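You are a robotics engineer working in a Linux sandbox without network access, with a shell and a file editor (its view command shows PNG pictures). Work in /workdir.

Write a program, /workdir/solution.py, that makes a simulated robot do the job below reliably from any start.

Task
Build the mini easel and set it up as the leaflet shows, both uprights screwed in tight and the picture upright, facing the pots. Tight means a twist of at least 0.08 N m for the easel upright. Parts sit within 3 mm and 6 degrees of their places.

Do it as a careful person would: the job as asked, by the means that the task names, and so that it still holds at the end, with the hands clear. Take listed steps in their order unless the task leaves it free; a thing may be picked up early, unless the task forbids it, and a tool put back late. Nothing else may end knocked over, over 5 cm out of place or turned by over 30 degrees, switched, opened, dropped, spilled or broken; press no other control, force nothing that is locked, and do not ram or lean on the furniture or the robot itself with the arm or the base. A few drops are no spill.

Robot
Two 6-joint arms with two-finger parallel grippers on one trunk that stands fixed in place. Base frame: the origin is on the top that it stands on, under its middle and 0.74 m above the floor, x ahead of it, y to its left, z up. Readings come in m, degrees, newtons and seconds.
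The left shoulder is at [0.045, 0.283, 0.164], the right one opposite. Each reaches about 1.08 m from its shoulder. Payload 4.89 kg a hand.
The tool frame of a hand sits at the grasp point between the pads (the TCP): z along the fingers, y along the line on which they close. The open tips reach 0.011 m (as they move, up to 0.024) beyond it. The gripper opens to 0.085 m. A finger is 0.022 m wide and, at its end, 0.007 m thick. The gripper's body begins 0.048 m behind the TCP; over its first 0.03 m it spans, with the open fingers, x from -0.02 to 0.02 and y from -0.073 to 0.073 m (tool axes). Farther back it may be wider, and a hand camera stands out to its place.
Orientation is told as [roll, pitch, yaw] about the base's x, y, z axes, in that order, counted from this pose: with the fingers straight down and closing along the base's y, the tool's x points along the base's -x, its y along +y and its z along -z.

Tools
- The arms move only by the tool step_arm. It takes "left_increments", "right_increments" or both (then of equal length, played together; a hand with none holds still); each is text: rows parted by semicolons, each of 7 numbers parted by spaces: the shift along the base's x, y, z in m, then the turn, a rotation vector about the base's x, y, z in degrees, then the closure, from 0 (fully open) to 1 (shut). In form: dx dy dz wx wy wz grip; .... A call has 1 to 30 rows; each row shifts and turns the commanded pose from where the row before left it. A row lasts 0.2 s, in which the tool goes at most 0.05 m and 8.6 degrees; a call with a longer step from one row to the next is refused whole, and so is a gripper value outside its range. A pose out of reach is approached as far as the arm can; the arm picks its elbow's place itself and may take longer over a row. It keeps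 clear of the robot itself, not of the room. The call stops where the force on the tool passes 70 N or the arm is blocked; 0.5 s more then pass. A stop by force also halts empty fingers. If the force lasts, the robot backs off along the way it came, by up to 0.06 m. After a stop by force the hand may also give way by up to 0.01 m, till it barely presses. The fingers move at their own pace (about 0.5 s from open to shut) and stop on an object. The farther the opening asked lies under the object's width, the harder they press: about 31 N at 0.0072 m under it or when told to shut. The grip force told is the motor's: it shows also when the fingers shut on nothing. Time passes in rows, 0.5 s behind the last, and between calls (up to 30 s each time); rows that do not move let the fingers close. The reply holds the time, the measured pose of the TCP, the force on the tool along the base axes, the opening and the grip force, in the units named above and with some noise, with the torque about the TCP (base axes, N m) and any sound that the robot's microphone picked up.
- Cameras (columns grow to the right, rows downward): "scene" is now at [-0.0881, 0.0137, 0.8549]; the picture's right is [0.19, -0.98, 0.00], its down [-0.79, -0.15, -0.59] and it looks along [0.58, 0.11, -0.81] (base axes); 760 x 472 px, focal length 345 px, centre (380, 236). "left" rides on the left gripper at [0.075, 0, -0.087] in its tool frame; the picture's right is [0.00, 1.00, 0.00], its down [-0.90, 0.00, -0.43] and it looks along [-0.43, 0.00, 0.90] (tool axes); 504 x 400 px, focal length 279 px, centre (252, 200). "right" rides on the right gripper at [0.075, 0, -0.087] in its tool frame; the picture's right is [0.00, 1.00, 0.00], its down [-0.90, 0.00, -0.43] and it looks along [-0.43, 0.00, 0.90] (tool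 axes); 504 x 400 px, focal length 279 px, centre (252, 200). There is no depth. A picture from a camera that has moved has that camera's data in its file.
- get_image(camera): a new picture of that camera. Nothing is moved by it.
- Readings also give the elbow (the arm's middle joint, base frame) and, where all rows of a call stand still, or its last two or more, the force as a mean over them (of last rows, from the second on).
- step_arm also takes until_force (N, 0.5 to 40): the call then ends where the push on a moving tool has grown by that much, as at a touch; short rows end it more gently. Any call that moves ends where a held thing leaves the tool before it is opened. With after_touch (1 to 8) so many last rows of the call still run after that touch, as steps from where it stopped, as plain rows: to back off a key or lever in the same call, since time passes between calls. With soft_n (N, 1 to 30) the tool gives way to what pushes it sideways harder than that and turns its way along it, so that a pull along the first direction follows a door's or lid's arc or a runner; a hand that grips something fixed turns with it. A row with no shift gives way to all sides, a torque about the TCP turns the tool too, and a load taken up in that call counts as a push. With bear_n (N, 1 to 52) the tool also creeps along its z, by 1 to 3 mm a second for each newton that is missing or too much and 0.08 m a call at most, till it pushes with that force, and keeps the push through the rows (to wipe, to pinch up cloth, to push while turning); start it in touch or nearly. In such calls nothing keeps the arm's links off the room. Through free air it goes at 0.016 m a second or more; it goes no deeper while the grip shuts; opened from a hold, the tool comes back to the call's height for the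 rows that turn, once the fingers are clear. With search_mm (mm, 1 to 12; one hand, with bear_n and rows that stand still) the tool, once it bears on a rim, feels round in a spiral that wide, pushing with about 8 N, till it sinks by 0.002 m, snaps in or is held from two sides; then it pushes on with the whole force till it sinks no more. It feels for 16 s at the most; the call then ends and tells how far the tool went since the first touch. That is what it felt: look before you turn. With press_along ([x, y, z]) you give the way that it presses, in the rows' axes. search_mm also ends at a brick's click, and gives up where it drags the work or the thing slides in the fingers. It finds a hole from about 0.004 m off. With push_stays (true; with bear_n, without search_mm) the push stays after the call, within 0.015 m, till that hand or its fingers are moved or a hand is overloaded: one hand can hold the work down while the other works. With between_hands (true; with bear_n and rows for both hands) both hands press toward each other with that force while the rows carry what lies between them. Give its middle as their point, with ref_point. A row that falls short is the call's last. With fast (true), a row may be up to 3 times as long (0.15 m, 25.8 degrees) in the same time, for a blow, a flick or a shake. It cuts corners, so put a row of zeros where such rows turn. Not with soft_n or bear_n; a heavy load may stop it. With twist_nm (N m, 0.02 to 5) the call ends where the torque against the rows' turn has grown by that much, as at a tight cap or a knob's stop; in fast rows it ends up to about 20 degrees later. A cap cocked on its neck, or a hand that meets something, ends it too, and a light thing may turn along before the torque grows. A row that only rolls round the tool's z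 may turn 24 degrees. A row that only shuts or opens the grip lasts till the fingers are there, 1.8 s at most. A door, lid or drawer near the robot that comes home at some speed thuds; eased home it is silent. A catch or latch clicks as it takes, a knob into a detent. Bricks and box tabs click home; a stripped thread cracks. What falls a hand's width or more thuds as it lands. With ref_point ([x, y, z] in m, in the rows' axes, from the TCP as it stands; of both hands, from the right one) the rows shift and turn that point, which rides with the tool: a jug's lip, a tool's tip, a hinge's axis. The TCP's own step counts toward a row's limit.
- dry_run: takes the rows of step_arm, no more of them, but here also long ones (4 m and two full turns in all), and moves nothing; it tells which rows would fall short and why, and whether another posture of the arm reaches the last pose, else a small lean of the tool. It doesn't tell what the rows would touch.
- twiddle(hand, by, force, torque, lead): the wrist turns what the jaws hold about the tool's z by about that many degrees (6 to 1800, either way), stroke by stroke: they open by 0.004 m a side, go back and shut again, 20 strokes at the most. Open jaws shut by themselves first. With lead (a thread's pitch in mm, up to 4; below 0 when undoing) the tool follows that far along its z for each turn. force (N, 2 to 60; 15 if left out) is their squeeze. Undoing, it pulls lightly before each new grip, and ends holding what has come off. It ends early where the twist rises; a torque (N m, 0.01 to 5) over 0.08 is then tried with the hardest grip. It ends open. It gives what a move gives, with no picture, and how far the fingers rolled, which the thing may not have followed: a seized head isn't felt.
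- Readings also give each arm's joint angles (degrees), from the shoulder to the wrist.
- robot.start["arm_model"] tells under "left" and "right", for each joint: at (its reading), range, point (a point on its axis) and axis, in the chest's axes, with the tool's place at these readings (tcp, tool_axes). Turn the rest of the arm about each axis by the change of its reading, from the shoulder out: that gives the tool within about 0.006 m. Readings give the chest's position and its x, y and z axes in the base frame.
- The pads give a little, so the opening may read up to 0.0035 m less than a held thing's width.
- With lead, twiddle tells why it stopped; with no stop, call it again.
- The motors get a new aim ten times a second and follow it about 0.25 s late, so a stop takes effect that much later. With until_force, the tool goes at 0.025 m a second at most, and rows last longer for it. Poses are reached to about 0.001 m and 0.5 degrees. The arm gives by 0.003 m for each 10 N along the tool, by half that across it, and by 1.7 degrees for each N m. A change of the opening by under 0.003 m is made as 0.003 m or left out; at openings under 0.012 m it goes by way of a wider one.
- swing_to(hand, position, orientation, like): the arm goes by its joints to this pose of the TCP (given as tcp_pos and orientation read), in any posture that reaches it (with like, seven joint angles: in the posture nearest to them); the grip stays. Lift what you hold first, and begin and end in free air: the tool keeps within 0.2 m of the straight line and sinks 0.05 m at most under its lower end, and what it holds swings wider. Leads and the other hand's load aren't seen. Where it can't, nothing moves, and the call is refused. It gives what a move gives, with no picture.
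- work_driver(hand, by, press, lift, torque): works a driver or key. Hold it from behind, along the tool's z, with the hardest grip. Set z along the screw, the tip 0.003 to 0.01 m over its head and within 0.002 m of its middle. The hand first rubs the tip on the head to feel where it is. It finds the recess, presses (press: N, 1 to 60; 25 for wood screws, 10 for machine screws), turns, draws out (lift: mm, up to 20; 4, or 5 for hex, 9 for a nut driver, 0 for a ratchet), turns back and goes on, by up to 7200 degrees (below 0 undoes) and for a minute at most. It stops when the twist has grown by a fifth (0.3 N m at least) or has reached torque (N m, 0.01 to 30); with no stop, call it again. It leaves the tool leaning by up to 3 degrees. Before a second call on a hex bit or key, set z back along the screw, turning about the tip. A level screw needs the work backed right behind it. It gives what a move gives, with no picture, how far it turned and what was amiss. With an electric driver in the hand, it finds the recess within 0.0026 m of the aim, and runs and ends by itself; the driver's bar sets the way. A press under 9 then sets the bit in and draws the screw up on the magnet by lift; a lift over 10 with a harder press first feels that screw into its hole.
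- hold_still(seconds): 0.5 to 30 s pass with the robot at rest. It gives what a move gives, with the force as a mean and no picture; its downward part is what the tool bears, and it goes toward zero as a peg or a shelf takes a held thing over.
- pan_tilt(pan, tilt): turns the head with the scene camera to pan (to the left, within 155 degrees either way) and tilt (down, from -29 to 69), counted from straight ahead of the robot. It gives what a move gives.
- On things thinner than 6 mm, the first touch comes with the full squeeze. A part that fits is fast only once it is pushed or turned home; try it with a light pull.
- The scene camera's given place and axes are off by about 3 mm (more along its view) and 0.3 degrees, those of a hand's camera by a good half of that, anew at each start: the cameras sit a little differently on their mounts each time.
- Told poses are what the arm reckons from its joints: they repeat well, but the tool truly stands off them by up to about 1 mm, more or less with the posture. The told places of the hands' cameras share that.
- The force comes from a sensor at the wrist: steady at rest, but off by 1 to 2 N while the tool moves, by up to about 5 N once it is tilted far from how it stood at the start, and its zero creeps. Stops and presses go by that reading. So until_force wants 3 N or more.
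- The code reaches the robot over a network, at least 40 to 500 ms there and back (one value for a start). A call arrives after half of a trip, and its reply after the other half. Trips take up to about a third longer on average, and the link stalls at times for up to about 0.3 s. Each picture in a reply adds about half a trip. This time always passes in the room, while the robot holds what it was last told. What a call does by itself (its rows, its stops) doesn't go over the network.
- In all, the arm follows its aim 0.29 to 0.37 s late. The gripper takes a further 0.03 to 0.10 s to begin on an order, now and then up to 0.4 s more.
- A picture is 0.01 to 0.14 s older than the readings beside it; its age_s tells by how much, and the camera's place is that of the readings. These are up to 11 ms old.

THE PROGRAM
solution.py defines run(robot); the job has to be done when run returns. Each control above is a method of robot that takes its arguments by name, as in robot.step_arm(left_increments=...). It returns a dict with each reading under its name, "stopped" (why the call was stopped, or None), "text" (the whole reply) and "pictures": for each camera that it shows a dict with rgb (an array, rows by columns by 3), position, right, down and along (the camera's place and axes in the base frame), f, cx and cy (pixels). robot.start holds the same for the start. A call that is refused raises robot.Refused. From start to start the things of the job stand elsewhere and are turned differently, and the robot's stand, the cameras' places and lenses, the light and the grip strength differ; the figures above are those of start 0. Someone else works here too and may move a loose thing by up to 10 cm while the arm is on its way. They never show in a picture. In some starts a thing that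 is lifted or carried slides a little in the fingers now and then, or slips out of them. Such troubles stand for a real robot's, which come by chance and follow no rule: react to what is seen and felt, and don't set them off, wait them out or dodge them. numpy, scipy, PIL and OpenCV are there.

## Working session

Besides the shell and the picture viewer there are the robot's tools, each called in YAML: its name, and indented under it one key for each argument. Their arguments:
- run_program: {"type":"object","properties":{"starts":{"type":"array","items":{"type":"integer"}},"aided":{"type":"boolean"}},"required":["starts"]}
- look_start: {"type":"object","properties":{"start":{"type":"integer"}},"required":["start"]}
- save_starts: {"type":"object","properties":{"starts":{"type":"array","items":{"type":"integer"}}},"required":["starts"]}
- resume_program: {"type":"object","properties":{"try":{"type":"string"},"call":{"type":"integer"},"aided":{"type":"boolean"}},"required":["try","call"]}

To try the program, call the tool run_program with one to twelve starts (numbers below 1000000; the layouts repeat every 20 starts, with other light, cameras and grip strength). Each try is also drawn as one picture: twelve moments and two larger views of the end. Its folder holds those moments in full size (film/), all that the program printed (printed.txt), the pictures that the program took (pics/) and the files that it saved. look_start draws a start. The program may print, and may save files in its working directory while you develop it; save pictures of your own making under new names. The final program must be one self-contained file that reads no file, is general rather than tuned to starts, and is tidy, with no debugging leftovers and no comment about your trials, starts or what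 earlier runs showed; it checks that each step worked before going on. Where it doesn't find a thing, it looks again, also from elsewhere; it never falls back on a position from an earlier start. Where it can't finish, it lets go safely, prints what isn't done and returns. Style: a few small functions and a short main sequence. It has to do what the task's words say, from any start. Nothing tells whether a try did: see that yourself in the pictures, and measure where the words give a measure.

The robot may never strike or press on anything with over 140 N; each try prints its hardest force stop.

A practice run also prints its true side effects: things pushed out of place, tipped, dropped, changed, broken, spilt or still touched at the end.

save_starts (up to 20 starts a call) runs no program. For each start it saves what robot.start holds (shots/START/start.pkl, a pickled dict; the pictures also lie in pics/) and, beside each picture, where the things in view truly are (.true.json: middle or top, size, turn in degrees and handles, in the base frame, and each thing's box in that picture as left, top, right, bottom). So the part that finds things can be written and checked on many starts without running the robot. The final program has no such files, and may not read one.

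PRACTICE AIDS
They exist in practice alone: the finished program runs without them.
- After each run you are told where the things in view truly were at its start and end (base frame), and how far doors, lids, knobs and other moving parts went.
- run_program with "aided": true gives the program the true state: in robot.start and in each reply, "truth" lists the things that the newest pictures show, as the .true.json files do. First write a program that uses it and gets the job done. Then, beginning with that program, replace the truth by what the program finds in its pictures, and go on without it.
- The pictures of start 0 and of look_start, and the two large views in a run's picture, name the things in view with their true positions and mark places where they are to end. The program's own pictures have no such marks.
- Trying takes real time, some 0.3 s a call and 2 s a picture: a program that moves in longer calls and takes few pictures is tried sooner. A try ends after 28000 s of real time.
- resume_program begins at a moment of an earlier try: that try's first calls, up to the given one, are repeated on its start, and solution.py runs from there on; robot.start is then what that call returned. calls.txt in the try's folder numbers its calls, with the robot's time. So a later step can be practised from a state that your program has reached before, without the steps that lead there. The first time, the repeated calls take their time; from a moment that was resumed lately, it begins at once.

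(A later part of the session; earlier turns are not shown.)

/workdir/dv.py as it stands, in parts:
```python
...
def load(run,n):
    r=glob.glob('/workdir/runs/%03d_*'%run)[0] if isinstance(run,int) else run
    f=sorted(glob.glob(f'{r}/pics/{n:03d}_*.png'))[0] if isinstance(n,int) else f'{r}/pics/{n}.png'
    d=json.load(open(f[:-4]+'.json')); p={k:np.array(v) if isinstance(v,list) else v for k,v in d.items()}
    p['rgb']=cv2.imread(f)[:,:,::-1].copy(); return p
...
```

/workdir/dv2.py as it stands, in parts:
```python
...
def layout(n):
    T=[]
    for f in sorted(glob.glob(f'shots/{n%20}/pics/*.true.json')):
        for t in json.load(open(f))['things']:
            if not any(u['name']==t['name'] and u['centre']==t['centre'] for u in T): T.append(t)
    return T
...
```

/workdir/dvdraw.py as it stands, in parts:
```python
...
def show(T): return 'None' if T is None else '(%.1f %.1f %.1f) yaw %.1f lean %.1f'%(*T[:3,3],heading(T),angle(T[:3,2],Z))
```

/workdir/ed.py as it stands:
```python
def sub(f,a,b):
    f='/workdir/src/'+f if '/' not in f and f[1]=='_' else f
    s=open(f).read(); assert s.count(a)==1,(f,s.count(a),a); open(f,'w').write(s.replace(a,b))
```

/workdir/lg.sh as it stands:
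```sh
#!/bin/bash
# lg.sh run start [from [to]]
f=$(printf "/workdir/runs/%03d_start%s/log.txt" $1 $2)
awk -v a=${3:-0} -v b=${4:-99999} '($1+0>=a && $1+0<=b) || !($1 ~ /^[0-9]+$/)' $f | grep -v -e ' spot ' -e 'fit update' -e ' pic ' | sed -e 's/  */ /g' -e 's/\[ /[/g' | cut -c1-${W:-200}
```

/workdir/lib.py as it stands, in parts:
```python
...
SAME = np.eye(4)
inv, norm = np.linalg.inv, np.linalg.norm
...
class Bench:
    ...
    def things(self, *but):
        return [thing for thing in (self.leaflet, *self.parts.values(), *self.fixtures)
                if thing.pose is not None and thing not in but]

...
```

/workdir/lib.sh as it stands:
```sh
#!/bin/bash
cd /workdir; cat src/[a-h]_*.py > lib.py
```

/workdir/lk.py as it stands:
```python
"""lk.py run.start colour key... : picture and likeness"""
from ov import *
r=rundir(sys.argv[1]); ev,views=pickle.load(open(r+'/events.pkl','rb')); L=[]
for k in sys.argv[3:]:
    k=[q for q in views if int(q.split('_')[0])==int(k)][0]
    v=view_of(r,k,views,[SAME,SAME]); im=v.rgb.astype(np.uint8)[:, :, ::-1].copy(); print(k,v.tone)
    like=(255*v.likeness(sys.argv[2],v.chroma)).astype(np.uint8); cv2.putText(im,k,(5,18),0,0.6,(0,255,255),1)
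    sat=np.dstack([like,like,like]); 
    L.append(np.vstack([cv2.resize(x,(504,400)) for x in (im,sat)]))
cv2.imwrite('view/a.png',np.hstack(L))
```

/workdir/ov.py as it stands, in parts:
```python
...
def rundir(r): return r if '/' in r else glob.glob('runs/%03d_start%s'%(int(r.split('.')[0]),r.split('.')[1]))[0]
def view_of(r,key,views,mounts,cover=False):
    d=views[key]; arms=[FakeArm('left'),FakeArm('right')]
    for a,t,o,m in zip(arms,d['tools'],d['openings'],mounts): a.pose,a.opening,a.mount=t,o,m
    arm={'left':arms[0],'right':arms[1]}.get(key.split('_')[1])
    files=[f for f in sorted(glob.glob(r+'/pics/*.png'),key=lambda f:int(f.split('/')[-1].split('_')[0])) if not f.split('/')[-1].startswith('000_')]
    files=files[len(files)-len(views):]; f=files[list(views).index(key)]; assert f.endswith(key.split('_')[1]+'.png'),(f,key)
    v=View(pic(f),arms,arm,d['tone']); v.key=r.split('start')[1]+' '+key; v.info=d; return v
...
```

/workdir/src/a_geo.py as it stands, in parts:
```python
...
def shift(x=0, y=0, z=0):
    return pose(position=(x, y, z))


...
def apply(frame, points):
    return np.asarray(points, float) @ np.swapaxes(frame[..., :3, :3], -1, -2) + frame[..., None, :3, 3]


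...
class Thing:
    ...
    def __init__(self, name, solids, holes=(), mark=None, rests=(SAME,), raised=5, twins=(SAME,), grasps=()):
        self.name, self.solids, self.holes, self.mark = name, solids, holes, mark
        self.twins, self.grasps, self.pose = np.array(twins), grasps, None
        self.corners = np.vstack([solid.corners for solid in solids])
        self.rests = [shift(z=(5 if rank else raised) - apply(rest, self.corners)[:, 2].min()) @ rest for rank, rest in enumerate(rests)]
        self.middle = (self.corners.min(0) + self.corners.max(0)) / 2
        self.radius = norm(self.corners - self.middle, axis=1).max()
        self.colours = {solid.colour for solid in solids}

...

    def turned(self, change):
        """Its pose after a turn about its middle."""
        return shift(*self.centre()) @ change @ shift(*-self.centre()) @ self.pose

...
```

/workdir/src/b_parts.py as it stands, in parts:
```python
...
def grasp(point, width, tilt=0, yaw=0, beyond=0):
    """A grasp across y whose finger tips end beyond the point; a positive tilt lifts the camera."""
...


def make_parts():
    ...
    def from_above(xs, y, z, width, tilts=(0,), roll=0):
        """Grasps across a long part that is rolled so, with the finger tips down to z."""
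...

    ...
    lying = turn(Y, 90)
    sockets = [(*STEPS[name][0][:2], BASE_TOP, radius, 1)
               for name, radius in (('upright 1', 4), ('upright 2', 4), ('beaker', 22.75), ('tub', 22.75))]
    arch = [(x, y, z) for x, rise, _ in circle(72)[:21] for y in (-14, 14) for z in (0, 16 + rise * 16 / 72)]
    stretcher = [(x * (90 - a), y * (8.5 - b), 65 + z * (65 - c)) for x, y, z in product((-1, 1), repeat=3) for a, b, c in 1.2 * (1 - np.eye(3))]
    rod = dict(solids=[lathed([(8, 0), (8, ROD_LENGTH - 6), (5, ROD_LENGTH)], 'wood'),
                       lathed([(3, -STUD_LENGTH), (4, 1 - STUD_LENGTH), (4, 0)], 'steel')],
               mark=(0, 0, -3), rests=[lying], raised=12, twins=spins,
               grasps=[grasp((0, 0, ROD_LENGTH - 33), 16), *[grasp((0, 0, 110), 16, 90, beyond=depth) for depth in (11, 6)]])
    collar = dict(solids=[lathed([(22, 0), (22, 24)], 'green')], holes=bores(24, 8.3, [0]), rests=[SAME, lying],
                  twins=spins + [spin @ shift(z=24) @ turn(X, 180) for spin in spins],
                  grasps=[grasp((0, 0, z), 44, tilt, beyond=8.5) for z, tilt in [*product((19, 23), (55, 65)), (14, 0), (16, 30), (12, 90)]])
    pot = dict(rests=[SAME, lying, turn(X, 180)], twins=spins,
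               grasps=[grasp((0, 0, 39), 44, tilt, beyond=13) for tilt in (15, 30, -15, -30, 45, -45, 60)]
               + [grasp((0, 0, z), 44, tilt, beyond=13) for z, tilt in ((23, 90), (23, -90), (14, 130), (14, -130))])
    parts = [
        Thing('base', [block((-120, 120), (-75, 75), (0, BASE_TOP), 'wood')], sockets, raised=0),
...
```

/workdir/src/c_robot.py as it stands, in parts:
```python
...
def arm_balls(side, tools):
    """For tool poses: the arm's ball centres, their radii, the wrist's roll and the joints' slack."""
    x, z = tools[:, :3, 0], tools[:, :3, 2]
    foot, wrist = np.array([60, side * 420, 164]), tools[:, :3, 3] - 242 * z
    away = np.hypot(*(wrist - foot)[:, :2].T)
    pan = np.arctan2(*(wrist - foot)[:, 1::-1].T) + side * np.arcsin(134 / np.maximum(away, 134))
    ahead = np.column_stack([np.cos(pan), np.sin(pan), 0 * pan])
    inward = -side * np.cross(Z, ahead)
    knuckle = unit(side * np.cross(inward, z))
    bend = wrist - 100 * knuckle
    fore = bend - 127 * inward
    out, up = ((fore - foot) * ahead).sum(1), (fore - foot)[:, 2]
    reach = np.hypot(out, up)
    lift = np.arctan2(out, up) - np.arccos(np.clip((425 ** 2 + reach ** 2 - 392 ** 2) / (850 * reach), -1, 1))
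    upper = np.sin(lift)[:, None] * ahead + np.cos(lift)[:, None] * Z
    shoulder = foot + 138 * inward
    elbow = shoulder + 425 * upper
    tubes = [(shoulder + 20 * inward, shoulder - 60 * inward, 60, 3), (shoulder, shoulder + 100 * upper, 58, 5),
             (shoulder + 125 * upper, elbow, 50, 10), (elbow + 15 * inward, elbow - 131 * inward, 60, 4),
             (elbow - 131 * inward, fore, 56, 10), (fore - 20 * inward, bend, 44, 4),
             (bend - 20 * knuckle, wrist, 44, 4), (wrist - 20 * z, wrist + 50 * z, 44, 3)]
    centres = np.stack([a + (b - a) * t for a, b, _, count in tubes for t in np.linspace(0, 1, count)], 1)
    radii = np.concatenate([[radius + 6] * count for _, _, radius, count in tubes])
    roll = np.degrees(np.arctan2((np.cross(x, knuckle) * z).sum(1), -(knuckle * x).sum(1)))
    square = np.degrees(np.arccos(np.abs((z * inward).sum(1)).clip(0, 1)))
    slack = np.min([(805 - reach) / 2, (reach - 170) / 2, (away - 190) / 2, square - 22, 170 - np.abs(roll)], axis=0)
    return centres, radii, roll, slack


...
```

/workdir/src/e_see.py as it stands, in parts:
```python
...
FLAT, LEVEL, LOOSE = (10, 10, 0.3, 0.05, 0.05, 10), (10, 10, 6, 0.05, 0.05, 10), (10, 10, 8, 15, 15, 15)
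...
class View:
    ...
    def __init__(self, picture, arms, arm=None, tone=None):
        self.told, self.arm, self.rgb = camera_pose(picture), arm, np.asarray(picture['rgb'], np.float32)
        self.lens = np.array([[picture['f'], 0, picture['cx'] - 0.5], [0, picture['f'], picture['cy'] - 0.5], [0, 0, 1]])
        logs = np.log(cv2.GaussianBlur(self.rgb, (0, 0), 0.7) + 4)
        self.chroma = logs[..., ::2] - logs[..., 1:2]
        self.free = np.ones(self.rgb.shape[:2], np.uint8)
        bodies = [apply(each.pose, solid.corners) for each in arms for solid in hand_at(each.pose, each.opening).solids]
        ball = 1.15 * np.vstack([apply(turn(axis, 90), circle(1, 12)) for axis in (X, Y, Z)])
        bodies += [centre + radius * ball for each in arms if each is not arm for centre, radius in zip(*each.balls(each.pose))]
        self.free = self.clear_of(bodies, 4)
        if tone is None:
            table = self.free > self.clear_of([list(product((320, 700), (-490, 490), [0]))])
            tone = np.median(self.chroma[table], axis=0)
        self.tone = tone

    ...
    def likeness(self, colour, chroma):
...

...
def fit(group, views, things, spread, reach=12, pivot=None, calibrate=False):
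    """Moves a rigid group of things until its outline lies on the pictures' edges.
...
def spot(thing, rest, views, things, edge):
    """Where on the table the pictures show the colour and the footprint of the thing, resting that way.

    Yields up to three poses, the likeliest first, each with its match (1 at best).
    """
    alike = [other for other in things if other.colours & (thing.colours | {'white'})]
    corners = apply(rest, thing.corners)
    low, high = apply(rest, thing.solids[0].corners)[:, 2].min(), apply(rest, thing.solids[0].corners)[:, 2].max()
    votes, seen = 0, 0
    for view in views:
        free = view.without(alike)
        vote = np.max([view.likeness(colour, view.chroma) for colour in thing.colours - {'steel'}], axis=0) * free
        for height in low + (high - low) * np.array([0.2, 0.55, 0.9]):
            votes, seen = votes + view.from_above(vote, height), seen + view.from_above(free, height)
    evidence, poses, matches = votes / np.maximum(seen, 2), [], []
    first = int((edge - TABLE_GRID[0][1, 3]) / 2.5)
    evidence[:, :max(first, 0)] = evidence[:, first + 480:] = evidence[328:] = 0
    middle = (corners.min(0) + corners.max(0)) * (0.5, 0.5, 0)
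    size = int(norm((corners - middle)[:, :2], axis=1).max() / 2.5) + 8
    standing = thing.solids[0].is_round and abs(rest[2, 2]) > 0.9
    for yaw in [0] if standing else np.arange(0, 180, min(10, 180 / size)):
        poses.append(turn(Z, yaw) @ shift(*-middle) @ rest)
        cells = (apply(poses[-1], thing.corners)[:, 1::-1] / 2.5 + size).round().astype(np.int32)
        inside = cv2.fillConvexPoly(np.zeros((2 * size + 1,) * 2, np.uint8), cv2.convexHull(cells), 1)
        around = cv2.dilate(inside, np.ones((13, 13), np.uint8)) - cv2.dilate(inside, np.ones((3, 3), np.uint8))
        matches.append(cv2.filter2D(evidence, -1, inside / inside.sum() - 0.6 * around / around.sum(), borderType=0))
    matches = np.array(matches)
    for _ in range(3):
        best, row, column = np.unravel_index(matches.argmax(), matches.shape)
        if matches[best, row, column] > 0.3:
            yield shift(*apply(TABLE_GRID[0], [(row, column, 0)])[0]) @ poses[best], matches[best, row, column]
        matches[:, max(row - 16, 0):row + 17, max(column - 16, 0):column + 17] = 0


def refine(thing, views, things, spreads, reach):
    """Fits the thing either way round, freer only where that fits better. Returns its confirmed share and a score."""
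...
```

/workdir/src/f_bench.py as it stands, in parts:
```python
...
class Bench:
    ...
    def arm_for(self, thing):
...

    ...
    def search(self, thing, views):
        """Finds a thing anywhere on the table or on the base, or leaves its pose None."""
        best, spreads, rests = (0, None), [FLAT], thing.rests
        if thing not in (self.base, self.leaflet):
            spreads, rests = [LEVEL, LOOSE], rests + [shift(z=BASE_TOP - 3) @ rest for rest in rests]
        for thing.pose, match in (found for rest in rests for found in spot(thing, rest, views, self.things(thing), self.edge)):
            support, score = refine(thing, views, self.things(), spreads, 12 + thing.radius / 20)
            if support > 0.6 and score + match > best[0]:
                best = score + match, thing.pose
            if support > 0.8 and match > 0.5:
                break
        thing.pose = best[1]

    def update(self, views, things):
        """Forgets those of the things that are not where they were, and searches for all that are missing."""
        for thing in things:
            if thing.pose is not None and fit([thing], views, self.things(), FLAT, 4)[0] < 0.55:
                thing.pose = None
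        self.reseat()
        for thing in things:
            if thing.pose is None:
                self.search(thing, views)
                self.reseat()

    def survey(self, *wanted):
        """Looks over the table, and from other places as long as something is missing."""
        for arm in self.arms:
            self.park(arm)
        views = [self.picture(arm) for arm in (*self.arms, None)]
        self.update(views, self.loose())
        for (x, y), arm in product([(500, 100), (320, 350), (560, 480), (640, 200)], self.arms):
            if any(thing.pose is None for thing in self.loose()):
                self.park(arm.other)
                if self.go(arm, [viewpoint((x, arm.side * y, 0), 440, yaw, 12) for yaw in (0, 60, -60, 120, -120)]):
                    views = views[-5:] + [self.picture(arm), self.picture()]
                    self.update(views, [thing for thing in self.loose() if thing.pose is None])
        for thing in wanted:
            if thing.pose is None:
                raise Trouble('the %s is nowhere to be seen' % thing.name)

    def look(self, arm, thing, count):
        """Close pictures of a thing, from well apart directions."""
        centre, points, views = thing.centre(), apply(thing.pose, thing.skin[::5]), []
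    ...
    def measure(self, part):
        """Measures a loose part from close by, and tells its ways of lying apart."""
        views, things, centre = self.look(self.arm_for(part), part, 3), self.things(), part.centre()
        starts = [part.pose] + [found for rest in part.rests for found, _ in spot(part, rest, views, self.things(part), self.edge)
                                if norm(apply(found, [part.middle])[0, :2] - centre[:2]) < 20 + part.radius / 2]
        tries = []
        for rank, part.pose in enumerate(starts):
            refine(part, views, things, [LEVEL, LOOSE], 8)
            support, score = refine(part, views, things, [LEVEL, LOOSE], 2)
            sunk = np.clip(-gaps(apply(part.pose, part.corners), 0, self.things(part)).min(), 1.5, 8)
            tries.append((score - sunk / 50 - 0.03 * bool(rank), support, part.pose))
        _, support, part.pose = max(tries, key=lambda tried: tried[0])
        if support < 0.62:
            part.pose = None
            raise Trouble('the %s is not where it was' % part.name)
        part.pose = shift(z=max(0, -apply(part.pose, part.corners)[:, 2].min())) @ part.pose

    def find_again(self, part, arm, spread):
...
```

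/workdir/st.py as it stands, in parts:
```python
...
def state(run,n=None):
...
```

View /workdir/view/a.png

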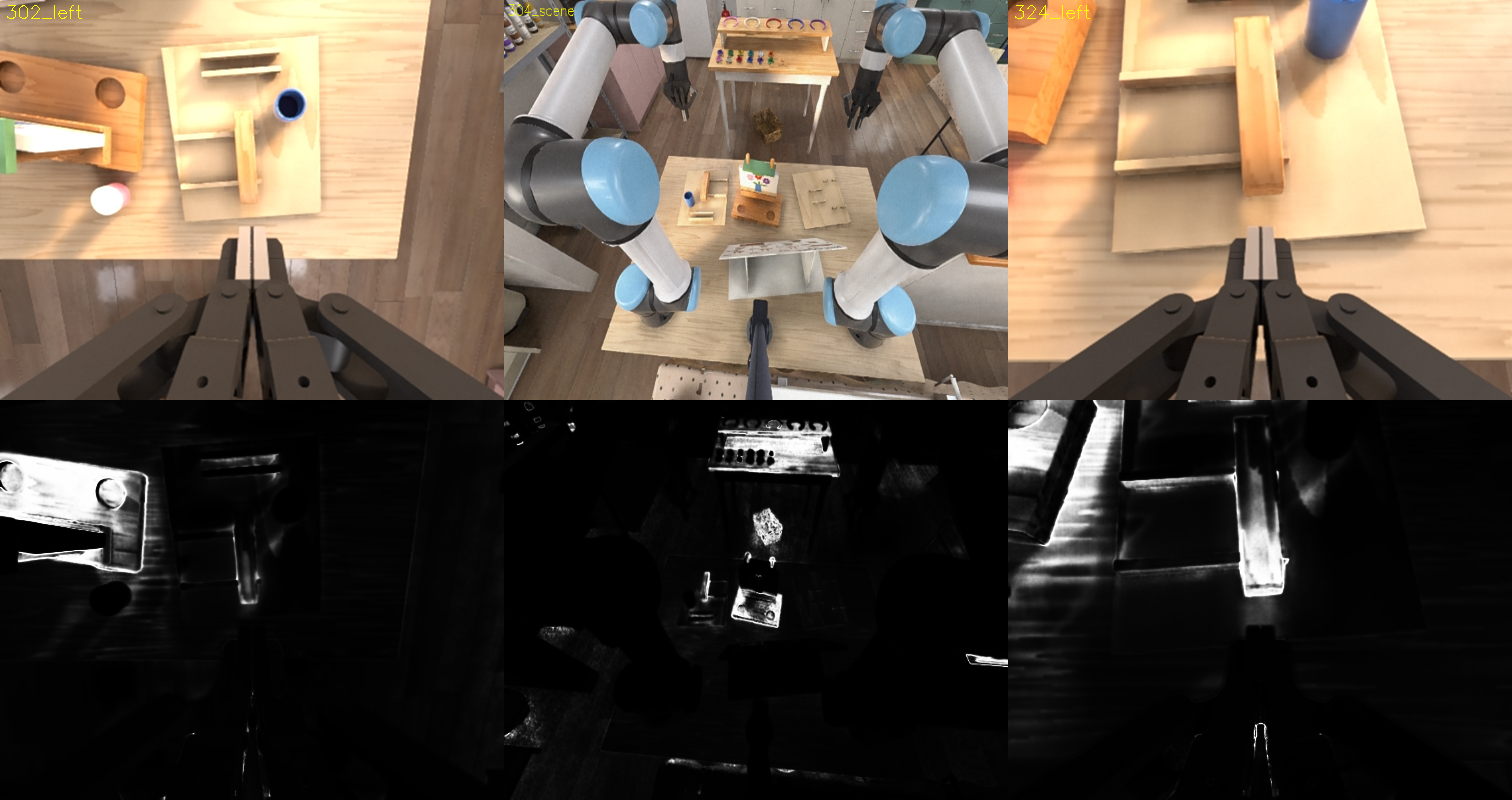

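```bash
cd /workdir; cat > t30.py <<'EOF'
from ov import *
r=rundir('27.53'); ev,views=pickle.load(open(r+'/events.pkl','rb'))
v=view_of(r,'324_left',views,[SAME,SAME])
for y in range(25,200,20): print(y,v.rgb[y,250],v.chroma[y,250]-v.tone,'| board',v.rgb[y,290],v.chroma[y,290]-v.tone,'| table',v.rgb[y,470],v.chroma[y,470]-v.tone)
v=view_of(r,'302_left',views,[SAME,SAME])
for y in range(115,205,15): print(y,v.rgb[y,245],v.chroma[y,245]-v.tone,'| board',v.rgb[y,280],v.chroma[y,280]-v.tone)
print(np.bincount(v.rgb[...,0].astype(int).ravel())[235:])
# share of clipped table pixels in every run
import glob
for r in sorted(glob.glob('runs/02[37]*')):
    fs=sorted(glob.glob(r+'/pics/*.png')); out=[]
    for cam in ('left','right','scene'):
        s=[(cv2.imread(f)[:280,:,2]>=250).mean() for f in fs if f.endswith(cam+'.png')][::4]
        out.append('%s %.2f/%.2f'%(cam,np.mean(s),np.max(s)))
    print(r,*out)
EOF
python3 t30.py
```

```text
25 [254. 242. 167.] [-0.14 -0.12] | board [255. 218. 164.] [-0.03 -0.03] | table [255. 237. 198.] [-0.12  0.07]
45 [255. 241. 169.] [-0.13 -0.1 ] | board [189. 155. 123.] [0.   0.02] | table [252. 225. 186.] [-0.08  0.06]
65 [255. 219. 150.] [-0.04 -0.13] | board [157. 119.  88.] [ 0.08 -0.05] | table [255. 218. 179.] [-0.04  0.05]
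85 [254. 198. 128.] [ 0.06 -0.18] | board [161. 121.  88.] [ 0.09 -0.06] | table [254. 215. 179.] [-0.03  0.06]
105 [255. 193. 119.] [ 0.08 -0.23] | board [255. 211. 157.] [-0.   -0.05] | table [248. 209. 171.] [-0.02  0.05]
125 [255. 184. 112.] [ 0.13 -0.24] | board [255. 220. 166.] [-0.05 -0.04] | table [241. 202. 164.] [-0.02  0.04]
145 [255. 171. 103.] [ 0.2  -0.25] | board [255. 214. 158.] [-0.02 -0.05] | table [235. 195. 156.] [-0.01  0.03]
165 [219. 149.  91.] [ 0.19 -0.23] | board [254. 209. 155.] [ 0.   -0.05] | table [227. 187. 148.] [-0.    0.02]
185 [158.  96.  53.] [ 0.28 -0.31] | board [255. 208. 156.] [ 0.01 -0.04] | table [225. 184. 142.] [ 0.01 -0.01]
115 [255. 255. 182.] [-0.19 -0.09] | board [189. 213. 251.] [-0.3  0.4]
130 [255. 249. 172.] [-0.16 -0.12] | board [209. 166. 124.] [ 0.03 -0.04]
145 [254. 235. 155.] [-0.11 -0.16] | board [254. 211. 149.] [-0.01 -0.1 ]
160 [254. 198. 116.] [ 0.05 -0.28] | board [255. 250. 191.] [-0.17 -0.02]
175 [254. 197. 117.] [ 0.06 -0.26] | board [255. 242. 186.] [-0.14 -0.01]
190 [254. 200. 135.] [ 0.04 -0.14] | board [254. 237. 184.] [-0.12 -0.01]
[  359   393   388   420   465   482   492   565   664   707   704   688   756   864   915  1182  1757  2641  4220  8923 37086]
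runs/023_start40 left 0.00/0.00 right 0.00/0.00 scene 0.00/0.00
runs/023_start41 left 0.00/0.00 right 0.00/0.00 scene 0.02/0.03
runs/023_start42 left 0.00/0.00 right 0.00/0.00 scene 0.00/0.00
runs/023_start43 left 0.00/0.00 right 0.00/0.02 scene 0.00/0.00
runs/023_start44 left 0.00/0.02 right 0.00/0.00 scene 0.01/0.01
runs/023_start45 left 0.00/0.00 right 0.00/0.00 scene 0.00/0.00
runs/023_start46 left 0.01/0.10 right 0.04/0.19 scene 0.00/0.00
runs/023_start47 left 0.00/0.00 right 0.00/0.00 scene 0.00/0.00
runs/023_start48 left 0.00/0.00 right 0.00/0.01 scene 0.00/0.00
runs/023_start49 left 0.00/0.00 right 0.00/0.01 scene 0.00/0.00
runs/023_start50 left 0.00/0.00 right 0.00/0.00 scene 0.00/0.00
runs/023_start51 left 0.00/0.00 right 0.00/0.00 scene 0.00/0.00
runs/027_start40 left 0.00/0.00 right 0.00/0.00 scene 0.00/0.00
runs/027_start46 left 0.01/0.07 right 0.03/0.15 scene 0.00/0.00
runs/027_start52 left 0.00/0.00 right 0.00/0.00 scene 0.00/0.01
runs/027_start53 left 0.30/0.59 right 0.01/0.06 scene 0.01/0.01
runs/027_start54 left 0.01/0.06 right 0.00/0.03 scene 0.00/0.00
runs/027_start55 left 0.00/0.00 right 0.00/0.00 scene 0.00/0.00
runs/027_start56 left 0.00/0.00 right 0.00/0.00 scene 0.00/0.00
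runs/027_start57 left 0.00/0.00 right 0.00/0.01 scene 0.00/0.00
runs/027_start58 left 0.00/0.00 right 0.00/0.00 scene 0.00/0.00
runs/027_start59 left 0.03/0.15 right 0.01/0.02 scene 0.02/0.03
```

```bash
cd /workdir; mkdir -p old/v027; cp src/*.py old/v027/; cat ed.py; python3 - <<'EOF'
import pickle
s=pickle.load(open('shots/0/start.pkl','rb'))
print(s['arm_model']['left']['range'], s['arm_model']['right']['range'])
EOF
W=170 ./lg.sh 27 55 | grep -e TROUBLE -e 'refine tub' | head -12; W=200 ./lg.sh 27 56 | grep -e TROUBLE -e REFUSED | head -20
```

```text
def sub(f,a,b):
    f='/workdir/src/'+f if '/' not in f and f[1]=='_' else f
    s=open(f).read(); assert s.count(a)==1,(f,s.count(a),a); open(f,'w').write(s.replace(a,b))
[[-170.0, 170.0], [-95.0, 112.0], [0.0, 0.0], [2.0, 164.0], [-66.0, 273.0], [-170.0, 170.0], [-175.0, 175.0]] [[-170.0, 170.0], [-95.0, 112.0], [0.0, 0.0], [2.0, 164.0], [-66.0, 273.0], [-170.0, 170.0], [-175.0, 175.0]]
 5 4.8 refine tub ['003_left', '004_right', '005_scene'] 0.54 1.37 (1.4 39.1 5.0) y-0.0 l0.0 mark 0.50 err [-571.6 -481.9 5.2]
 5 4.8 refine tub ['003_left', '004_right', '005_scene'] 0.14 0.98 (697.0 -490.8 5.0) y-0.0 l0.0 mark 0.50 err [124. -1011.8 5.2]
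 5 4.8 refine tub ['003_left', '004_right', '005_scene'] 0.18 1.01 (680.0 -195.1 4.4) y-0.1 l0.0 mark 0.50 err [107. -716.1 4.7]
 5 4.8 refine tub ['003_left', '004_right', '005_scene'] 0.24 1.01 (667.2 -175.9 27.7) y107.7 l93.3 mark 0.50 err [99.9 -719.4 3.4]
 5 4.8 refine tub ['003_left', '004_right', '005_scene'] 0.52 1.35 (-18.2 54.3 27.9) y-42.7 l90.0 mark 0.50 err [-574.5 -483. 4.9]
 5 4.8 refine tub ['003_left', '004_right', '005_scene'] 0.22 1.05 (673.3 -487.7 28.6) y-11.9 l90.0 mark 0.50 err [123.5 -1009.1 5.6]
 5 4.8 refine tub ['003_left', '004_right', '005_scene'] 0.12 0.95 (400.3 -533.7 51.2) y-0.1 l180.0 mark 0.50 err [-172.7 -1054.7 5. ]
 5 4.8 refine tub ['003_left', '004_right', '005_scene'] 0.04 0.87 (698.2 -476.5 51.5) y0.0 l180.0 mark 0.50 err [125.2 -997.5 5.3]
 5 4.8 refine tub ['003_left', '004_right', '005_scene'] 0.50 1.33 (0.8 38.7 51.5) y-0.0 l180.0 mark 0.50 err [-572.2 -482.3 5.3]
 5 4.8 refine tub ['003_left', '004_right', '005_scene'] 0.41 1.18 (398.7 -537.6 29.6) y0.2 l5.1 mark 0.50 err [-173. -1060.2 29.7]
 5 4.8 refine tub ['003_left', '004_right', '005_scene'] 0.08 0.91 (698.4 -468.0 28.4) y0.0 l0.0 mark 0.50 err [125.4 -989. 28.6]
 5 4.8 refine tub ['003_left', '004_right', '005_scene'] 0.14 0.97 (668.0 -206.4 27.2) y0.1 l0.0 mark 0.50 err [95. -727.4 27.5]
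 52 134.6 TROUBLE the upright 1 has moved
151 515.6 TROUBLE the collar 1 slipped out of the fingers
195 624.3 TROUBLE the collar 2 slipped out of the fingers
215 666.0 TROUBLE the collar 2 slipped out of the fingers
319 952.6 TROUBLE the clamp slipped out of the fingers
418 1181.0 TROUBLE the tub slipped out of the fingers
437 1235.2 REFUSED step_arm row 1 steps farther than a row can; nothing moved
437 1235.2 TROUBLE a move was refused: row 1 steps farther than a row can; nothing moved
457 1295.7 REFUSED step_arm row 1 steps farther than a row can; nothing moved
457 1295.7 TROUBLE a move was refused: row 1 steps farther than a row can; nothing moved
477 1357.9 REFUSED step_arm row 1 steps farther than a row can; nothing moved
477 1357.9 TROUBLE a move was refused: row 1 steps farther than a row can; nothing moved
497 1419.2 REFUSED step_arm row 1 steps farther than a row can; nothing moved
497 1419.2 TROUBLE a move was refused: row 1 steps farther than a row can; nothing moved
517 1480.3 REFUSED step_arm row 1 steps farther than a row can; nothing moved
517 1480.3 TROUBLE a move was refused: row 1 steps farther than a row can; nothing moved
537 1542.0 REFUSED step_arm row 1 steps farther than a row can; nothing moved
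537 1542.0 TROUBLE a move was refused: row 1 steps farther than a row can; nothing moved
557 1602.1 REFUSED step_arm row 1 steps farther than a row can; nothing moved
557 1602.1 TROUBLE a move was refused: row 1 steps farther than a row can; nothing moved
```

```bash
cd /workdir; python3 lk.py 27.55 pink 3 4 5; W=170 ./lg.sh 27 55 0 40 | grep -e 'refine tub' | awk '{print $1, $(NF-12), $(NF-11), $(NF-10),$(NF-9),$(NF-8),$(NF-7)}' | tail -12; W=250 ./lg.sh 27 56 435 437 | tail -3
```

```text
003_left [ 0.23 -0.29]
004_right [ 0.2  -0.26]
005_scene [ 0.18 -0.25]
8 '005_scene', '007_left', '008_scene'] 0.10 0.94 (400.3
8 '005_scene', '007_left', '008_scene'] 0.38 1.22 (13.7
8 '005_scene', '007_left', '008_scene'] 0.15 0.99 (-12.4
8 '005_scene', '007_left', '008_scene'] 0.36 1.14 (398.6
8 '005_scene', '007_left', '008_scene'] 0.16 1.00 (700.8
8 '005_scene', '007_left', '008_scene'] 0.38 1.22 (4.9
8 '005_scene', '007_left', '008_scene'] 0.18 1.02 (374.4
8 '005_scene', '007_left', '008_scene'] 0.31 1.14 (675.0
8 '005_scene', '007_left', '008_scene'] 0.38 1.21 (26.4
8 '005_scene', '007_left', '008_scene'] 0.19 1.03 (400.0
8 '005_scene', '007_left', '008_scene'] 0.18 1.02 (698.9
8 '005_scene', '007_left', '008_scene'] 0.37 1.20 (6.4
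436 1235.2 step l _dropping<<genexpr> 30 [-52. 446.7 282.8] [-0.4 39.5 154.9] F [-2.3 1.6 0.5] op 0.0 left hand out of reach, approached as far as the arm can: row 23 (row 23: joint 1 at its end (1 is at the shoulder); short by 0.01 m and 5.0 degrees
437 1235.2 REFUSED step_arm row 1 steps farther than a row can; nothing moved
437 1235.2 TROUBLE a move was refused: row 1 steps farther than a row can; nothing moved
```

View /workdir/view/a.png

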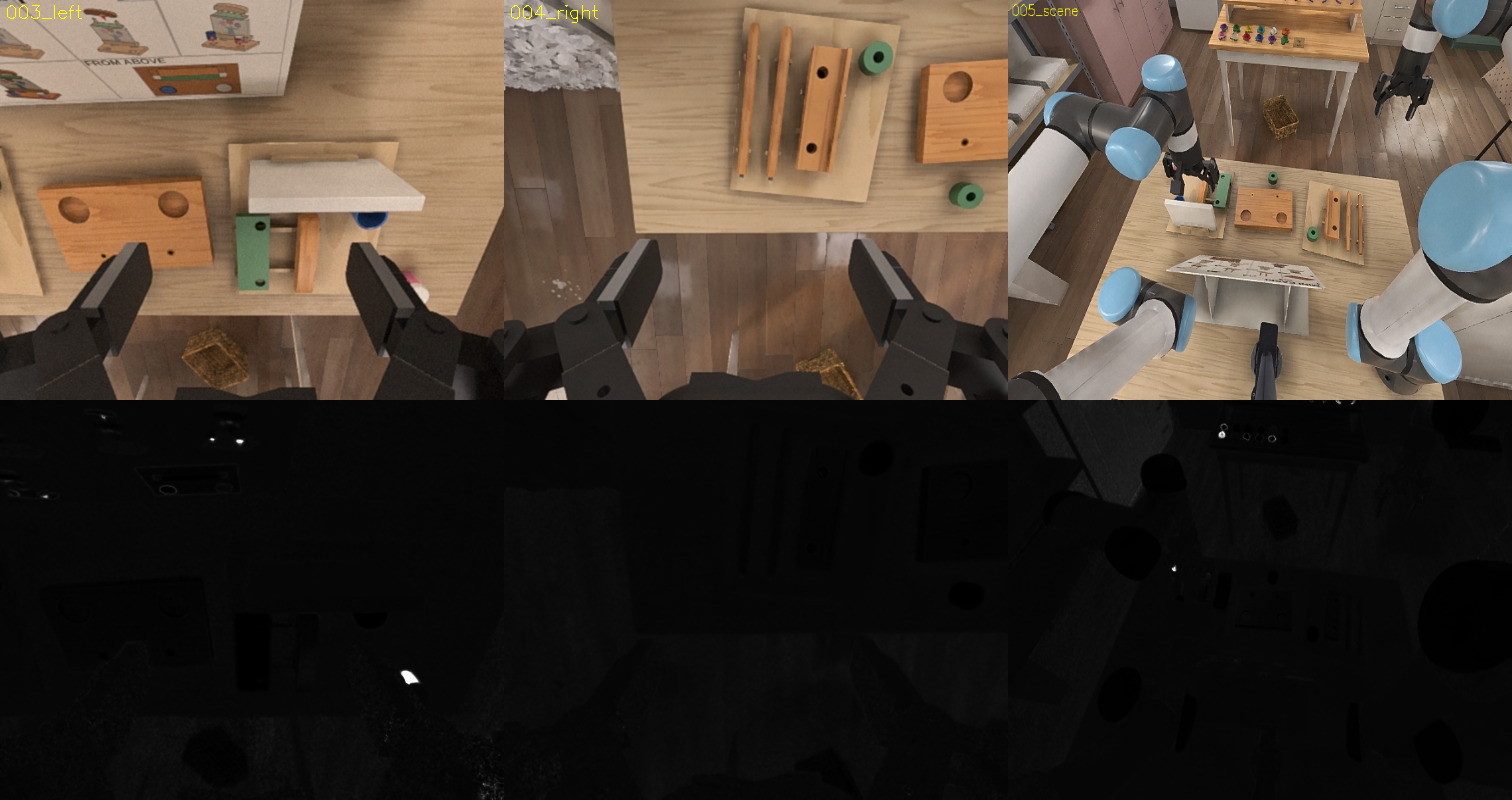

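```bash
cd /workdir; python3 - <<'EOF'
from ed import sub
sub('e_see.py',"""        logs = np.log(cv2.GaussianBlur(self.rgb, (0, 0), 0.7) + 4)
""","""        red, green, blue = cv2.split(cv2.GaussianBlur(self.rgb, (0, 0), 0.7) + 4)
        unclipped = np.maximum(red, green * (green / blue) ** 0.85)     # in bright light, red is the first to clip
        logs = np.log(np.dstack([np.where(red > 255, unclipped, red), green, blue]))
""")
sub('e_see.py',"""        vote = np.max([view.likeness(colour, view.chroma) for colour in thing.colours - {'steel'}], axis=0) * free
""","""        vote = free * np.max([view.likeness(solid.colour, view.chroma) * (LID if rank else 1)
                              for rank, solid in enumerate(thing.solids)], axis=0)
""")
sub('e_see.py',"""    matches = np.array(matches)
""","""    matches = np.array(matches)
    matches[:, :94] = 0
""")
EOF
./lib.sh; cat > t31.py <<'EOF'
from st import *
import json
for r in sorted(glob.glob('runs/02[37]*')):
    run='%d.%s'%(int(r[5:8]),r.split('start')[1]); ev,views=pickle.load(open(r+'/events.pkl','rb'))
    es=[e for e in ev if e['name']=='tub' and e['who']=='refined']; e=es[0]; b=state(run,e['n'])[0]
    true=[1000*np.array(t['centre']) for t in layout(int(run.split('.')[1])) if 'tub' in t['name']]
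    V=[view_of(r,k,views,e['mounts']) for k in e['views']]; p=b.parts['tub']; out=[]
    for S.LID in (1,0.5,0.3):
        out.append(' '.join('%.2f%s'%(m,'*' if true and norm(f[:2,3]-true[0][:2])<20 else '') for f,m in spot(p,p.rests[0],V,b.things(p),b.edge)))
    print(run,' | '.join(out))
EOF
python3 t31.py
```

```text
23.40 0.64 0.59 0.56 | 0.32 | 
23.41 0.74* 0.37 0.32 | 0.38* | 
23.42 0.61* 0.40 | 0.52* | 0.50*
23.43 0.66* | 0.41* | 0.31*
23.44 0.64* 0.47 0.34 | 0.35* | 
23.45 0.68* 0.43 0.43 | 0.35* | 
23.46 0.46* 0.35 0.33 |  | 
23.47 0.65 | 0.40* | 0.36*
23.48 0.73* 0.47 0.45 | 0.38* | 
23.49 0.67* 0.49 0.42 | 0.41* | 0.33*
23.50 0.73* 0.43 0.38 | 0.43* | 0.33*
23.51 0.74* 0.36 0.33 | 0.38* | 
27.40 0.58* | 0.45* | 0.42*
27.46 0.46* 0.35 0.33 |  | 
27.52 0.66* 0.44 0.32 | 0.36* | 
27.53 0.66* 0.44 | 0.40* | 0.31*
27.54 0.45* 0.38 | 0.32* | 0.31*
27.55 0.35 0.35 |  | 
27.56 0.61* 0.37 0.33 | 0.65* | 0.67*
27.57 0.65* 0.31 | 0.47* | 0.43*
27.58 0.73* 0.54 0.50 | 0.38* | 
27.59 0.64* 0.33 | 0.37* | 0.31*
```

```bash
cd /workdir; python3 - <<'EOF'
from ed import sub
sub('e_see.py',"""        vote = free * np.max([view.likeness(solid.colour, view.chroma) * (LID if rank else 1)
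                              for rank, solid in enumerate(thing.solids)], axis=0)
""","""        likes = [view.likeness(solid.colour, view.chroma) for solid in thing.solids]
        vote = free * np.minimum(np.max(likes, axis=0), cv2.dilate(likes[0], np.ones((LID, LID))))   # a lid counts only by its pot
""")
EOF
./lib.sh; sed -i 's/(1,0.5,0.3)/(25,41,61)/' t31.py; python3 t31.py
```

```text
23.40  |  | 
23.41 0.35* | 0.36* | 0.36*
23.42 0.63* | 0.63* | 0.61* 0.35
23.43 0.33 | 0.34 | 0.36
23.44 0.56* | 0.64* | 0.64*
23.45 0.55* | 0.67* | 0.68*
23.46 0.45* | 0.46* | 0.46*
23.47 0.65 | 0.65 | 0.65
23.48 0.35* | 0.35* | 0.35*
23.49 0.61* | 0.67* | 0.67*
23.50 0.60* | 0.72* | 0.73*
23.51 0.59* | 0.70* | 0.74*
27.40 0.57* | 0.60* | 0.58*
27.46 0.45* | 0.46* | 0.46*
27.52 0.43* | 0.55* | 0.62*
27.53 0.59* | 0.66* | 0.66*
27.54 0.42* | 0.47* | 0.47*
27.55  |  | 
27.56 0.61* | 0.61* | 0.61*
27.57 0.59* | 0.65* | 0.65*
27.58 0.38* | 0.40* | 0.41*
27.59 0.64* | 0.65* | 0.64*
```

```bash
cd /workdir; python3 - <<'EOF'
from ed import sub
sub('e_see.py',"""free * np.minimum(np.max(likes, axis=0), cv2.dilate(likes[0], np.ones((LID, LID))))   # a lid""","""free * np.max(likes, axis=0) * (cv2.dilate(likes[0], np.ones((41, 41))) > LID)    # a lid""")
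EOF
./lib.sh; sed -i 's/(25,41,61)/(0.15,0.25,0.4)/' t31.py; python3 t31.py; python3 lk.py 23.43 pink $(grep -m1 'refine tub' runs/023_start43/log.txt | grep -o "'0[0-9]*" | tr -d "'")
```

```text
23.40  |  | 
23.41 0.33* | 0.33* | 0.33*
23.42 0.63* | 0.63* | 0.63*
23.43 0.56* | 0.54* | 0.32
23.44 0.64* | 0.64* | 0.64*
23.45 0.69* | 0.69* | 0.68*
23.46 0.46* | 0.46* | 0.46*
23.47 0.65 | 0.65 | 0.65
23.48 0.34* | 0.34* | 0.34*
23.49 0.67* | 0.67* | 0.67*
23.50 0.73* | 0.73* | 0.73*
23.51 0.71* | 0.71* | 0.71*
27.40 0.60* | 0.60* | 0.60*
27.46 0.46* | 0.46* | 0.46*
27.52 0.62* | 0.61* | 0.59*
27.53 0.66* | 0.66* | 0.66*
27.54 0.49* | 0.48* | 0.48*
27.55  |  | 
27.56 0.61* | 0.61* | 0.61*
27.57 0.66* | 0.66* | 0.66*
27.58 0.68* | 0.34* | 0.34*
27.59 0.65* | 0.65* | 0.65*
004_left [ 0.19 -0.25]
005_right [ 0.18 -0.26]
006_scene [ 0.18 -0.26]
```

View /workdir/view/a.png

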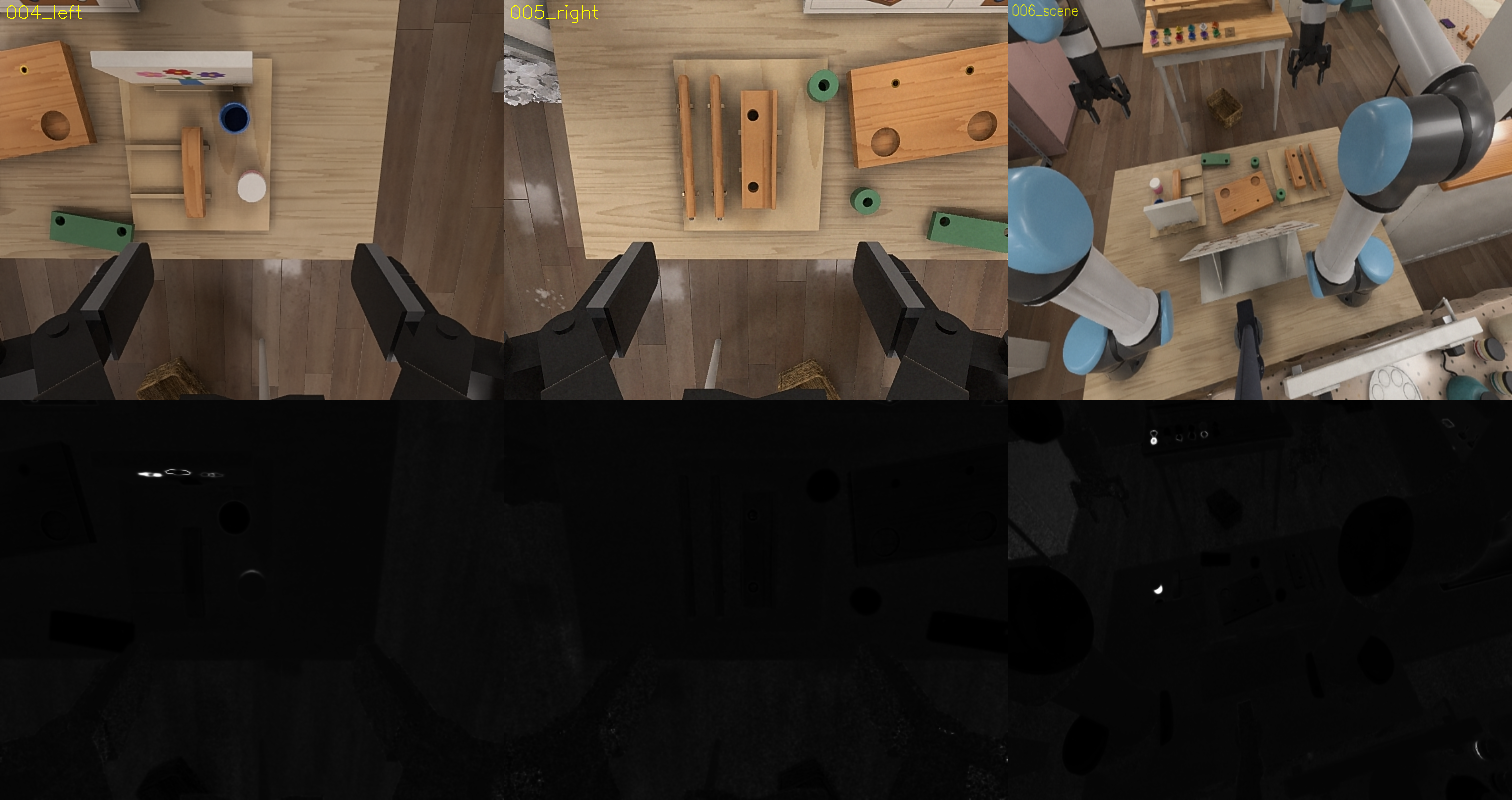

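```bash
cd /workdir; python3 - <<'EOF'
from ed import sub
sub('e_see.py',"""    votes, seen = 0, 0
""","""    votes, seen, main = 0, 0, 0
""")
sub('e_see.py',"""        likes = [view.likeness(solid.colour, view.chroma) for solid in thing.solids]
        vote = free * np.max(likes, axis=0) * (cv2.dilate(likes[0], np.ones((41, 41))) > LID)    # a lid counts only by its pot
        for height in low + (high - low) * np.array([0.2, 0.55, 0.9]):
            votes, seen = votes + view.from_above(vote, height), seen + view.from_above(free, height)
    evidence, poses, matches = votes / np.maximum(seen, 2), [], []
""","""        likes = [free * view.likeness(solid.colour, view.chroma) for solid in thing.solids if solid.colour != 'steel']
        main = np.maximum(main, view.from_above(likes[0], (low + high) / 2))
        for height in low + (high - low) * np.array([0.2, 0.55, 0.9]):
            votes, seen = votes + view.from_above(np.max(likes, axis=0), height), seen + view.from_above(free, height)
    evidence, poses, matches = votes / np.maximum(seen, 2) * (cv2.dilate(main, np.ones((21, 21))) > 0.4), [], []
""")
sub('e_see.py',"""    matches[:, :94] = 0
""","""    matches[:, :94] = 0     # where the robot stands
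""")
sub('c_robot.py',"""    slack = np.min([(805 - reach) / 2, (reach - 170) / 2, (away - 190) / 2, square - 22, 170 - np.abs(roll)], axis=0)
    return centres, radii, roll, slack""","""    slacks = (805 - reach) / 2, (reach - 170) / 2, (away - 190) / 2, square - 22, 170 - np.abs(roll), 130 - np.degrees(np.abs(pan))
    return centres, radii, roll, np.min(slacks, axis=0)""")
sub('b_parts.py',"""*[grasp((0, 0, 110), 16, 90, beyond=depth) for depth in (11, 6)]])""","""*[grasp((0, 0, z), 16, 90, beyond=depth) for z in (110, 75, 40) for depth in (11, 6)]])""")
sub('a_geo.py',"""        self.twins, self.grasps, self.pose = np.array(twins), grasps, None
""","""        self.twins, self.grasps, self.pose = np.array(twins), grasps, None
        self.decoys = []    # places where it seemed to be from afar, but not from close by
""")
sub('a_geo.py',"""    def turned(self, change):""","""    def on_decoy(self):
        return any(norm(self.centre() - decoy) < 25 for decoy in self.decoys)

    def turned(self, change):""")
sub('f_bench.py',"""            support, score = refine(thing, views, self.things(), spreads, 12 + thing.radius / 20)
""","""            support, score = refine(thing, views, self.things(), spreads, 12 + thing.radius / 20)
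            if thing.on_decoy():
                continue
""")
sub('f_bench.py',"""            if thing.pose is not None and fit([thing], views, self.things(), FLAT, 4)[0] < 0.55:""","""            if thing.pose is not None and (thing.on_decoy() or fit([thing], views, self.things(), FLAT, 4)[0] < 0.55):""")
sub('f_bench.py',"""        for thing in wanted:
            if thing.pose is None:
                raise""","""        for thing in wanted:
            if thing.pose is None:
                thing.decoys = []
                self.search(thing, views)
            if thing.pose is None:
                raise""")
sub('f_bench.py',"""        views, things, centre = self.look(self.arm_for(part), part, 3), self.things(), part.centre()
""","""        part.decoys.append(part.centre())
        views, things, centre = self.look(self.arm_for(part), part, 3), self.things(), part.centre()
""")
sub('f_bench.py',"""        part.pose = shift(z=max(0, -apply(part.pose, part.corners)[:, 2].min())) @ part.pose
""","""        part.decoys = []
        part.pose = shift(z=max(0, -apply(part.pose, part.corners)[:, 2].min())) @ part.pose
""")
EOF
./lib.sh; sed -i 's/(0.15,0.25,0.4)/(0.15,)/' t31.py; python3 t31.py | tr '\n' ';'; cat > t32.py <<'EOF'
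"""replay of search: t32.py run.start call name"""
from st import *
run,n,name=sys.argv[1],int(sys.argv[2]),sys.argv[3]
b,r,views,e=state(run,n); ev=pickle.load(open(r+'/events.pkl','rb'))[0]
e=[q for q in ev if q['n']==n and q['name']==name][-1]
V=[view_of(r,k,views,e['mounts']) for k in e['views']]; p=b.parts[name]; R=S.refine
def rf(thing,*a):
    s=show(thing.pose); o=R(thing,*a); print(s,'->',show(thing.pose),'%.2f %.2f'%o); return o
S.refine=rf; b.search(p,V); print(show(p.pose))
EOF
grep -m1 'refine crest' <(./lg.sh 27 53 304 307); python3 t32.py 27.53 307 crest;  python3 tm.py 27.53 crest
```

```text
23.40 ;23.41 0.73*;23.42 0.68*;23.43 0.71*;23.44 0.68*;23.45 0.68*;23.46 0.45*;23.47 0.61*;23.48 0.73*;23.49 0.67*;23.50 0.77*;23.51 0.77*;27.40 0.62*;27.46 0.45*;27.52 0.73*;27.53 0.66*;27.54 0.54*;27.55 ;27.56 0.61*;27.57 0.68*;27.58 0.72*;27.59 0.70*;307 890.9 refine crest ['302_left', '303_right', '304_scene', '306_left', '307_scene'] 0.38 1.21 (528.3 309.5 21.5) y16.5 l0.0 mark 0.50 err [2.3 -11.5 0.5]
(525.0 315.0 21.0) yaw 4.9 lean 0.0 -> (525.7 322.2 21.3) yaw 3.5 lean 0.0 0.96 1.79
(567.5 320.0 21.0) yaw 9.7 lean 0.0 -> (567.7 325.0 21.0) yaw 3.8 lean 0.0 0.56 1.39
(482.5 307.5 21.0) yaw 9.7 lean 0.0 -> (473.5 318.8 21.3) yaw 3.9 lean 0.0 0.51 1.34
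(528.6 333.4 19.0) yaw 4.9 lean 90.0 -> (525.9 309.1 31.0) yaw -176.6 lean 85.6 0.78 1.55
(569.8 338.3 19.0) yaw 9.7 lean 90.0 -> (570.4 341.3 20.2) yaw 5.2 lean 90.0 0.47 1.31
(486.1 328.4 19.0) yaw 4.9 lean 90.0 -> (491.5 304.2 19.8) yaw -175.8 lean 90.0 0.42 1.26
(530.0 320.0 37.0) yaw 4.9 lean 180.0 -> (525.2 322.6 42.1) yaw 3.7 lean 180.0 0.72 1.55
(572.5 322.5 37.0) yaw 4.9 lean 180.0 -> (573.9 325.1 46.7) yaw 3.7 lean 175.2 0.48 1.26
(487.5 315.0 37.0) yaw 4.9 lean 180.0 -> (484.9 319.8 41.0) yaw 4.1 lean 180.0 0.39 1.22
(520.0 307.5 44.0) yaw 9.7 lean 0.0 -> (521.3 312.2 43.1) yaw 4.3 lean 8.5 0.61 1.38
(523.6 328.4 42.0) yaw 4.9 lean 90.0 -> (524.6 307.7 36.1) yaw -176.5 lean 90.0 0.69 1.52
(564.8 333.3 42.0) yaw 9.7 lean 90.0 -> (563.1 339.9 39.0) yaw 4.9 lean 90.0 0.42 1.26
(479.8 323.3 42.0) yaw 9.7 lean 90.0 -> (475.5 333.0 37.9) yaw 4.2 lean 90.0 0.38 1.21
(525.0 312.5 60.0) yaw 9.7 lean 180.0 -> (523.9 321.7 51.2) yaw 3.9 lean 177.0 0.74 1.51
(482.5 307.5 60.0) yaw 9.7 lean 180.0 -> (476.8 319.1 53.0) yaw 3.5 lean 180.0 0.46 1.30
(567.5 320.0 60.0) yaw 9.7 lean 180.0 -> (562.9 324.6 52.6) yaw 3.8 lean 180.0 0.51 1.34
(525.7 322.2 21.3) yaw 3.5 lean 0.0
27.53 294 crest (525.3 321.3 20.6) yaw 4.2 lean 0.0 | was 0.84 | 1.77/0.93@0 1.76/0.93@0 1.26/0.49@3 1.26/0.43@0 1.28/0.44@90 1.21/0.38@90 1.22/0.45@99 1.39/0.56@180 1.27/0.44@180 1.26/0.42@180 5.3s
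27.53 326 crest (526.0 322.2 21.1) yaw 3.9 lean 0.0 | was 0.53 | 1.45/0.62@180 1.74/0.91@0 1.34/0.51@0 1.27/0.49@85 1.28/0.45@90 1.41/0.63@179 1.36/0.53@180 4.4s
27.53 347 crest (525.9 322.4 21.3) yaw 3.9 lean 0.0 | was 0.29 | 1.13/0.29@0 1.76/0.92@0 1.35/0.52@0 1.34/0.57@85 1.22/0.39@90 1.43/0.59@180 1.35/0.51@180 3.9s
27.53 368 crest (525.9 322.2 21.3) yaw 3.6 lean 0.0 | was 0.22 | 1.12/0.34@13 1.73/0.90@0 1.35/0.51@0 1.38/0.55@90 1.27/0.44@90 1.53/0.70@180 1.42/0.59@180 4.1s
27.53 389 crest (525.6 322.1 20.9) yaw 3.8 lean 0.0 | was 0.43 | 1.31/0.53@84 1.70/0.87@0 1.34/0.51@0 1.32/0.55@88 1.30/0.53@85 1.44/0.61@180 1.47/0.64@180 4.5s
27.53 399 crest (526.1 322.3 21.5) yaw 3.8 lean 0.0 | was 0.75 | 1.75/0.91@0 1.74/0.91@0 1.33/0.49@0 1.37/0.54@0 1.32/0.55@85 1.23/0.40@90 1.48/0.64@180 1.41/0.58@180 1.39/0.56@180 4.7s
27.53 434 crest the crest is not where it was | was 0.45 | 1.34/0.50@180 1.36/0.59@7 1.05/0.21@90 1.00/0.17@180 2.9s
27.53 468 crest the crest is not where it was | was 0.21 | 1.08/0.25@90 1.35/0.58@7 1.9s
27.53 486 crest the crest is not where it was | was 0.44 | 1.28/0.45@180 1.27/0.50@9 1.9s
27.53 512 crest the crest is not where it was | was 0.47 | 1.32/0.49@180 1.35/0.57@9 1.03/0.20@0 0.98/0.15@90 1.00/0.16@180 3.2s
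```

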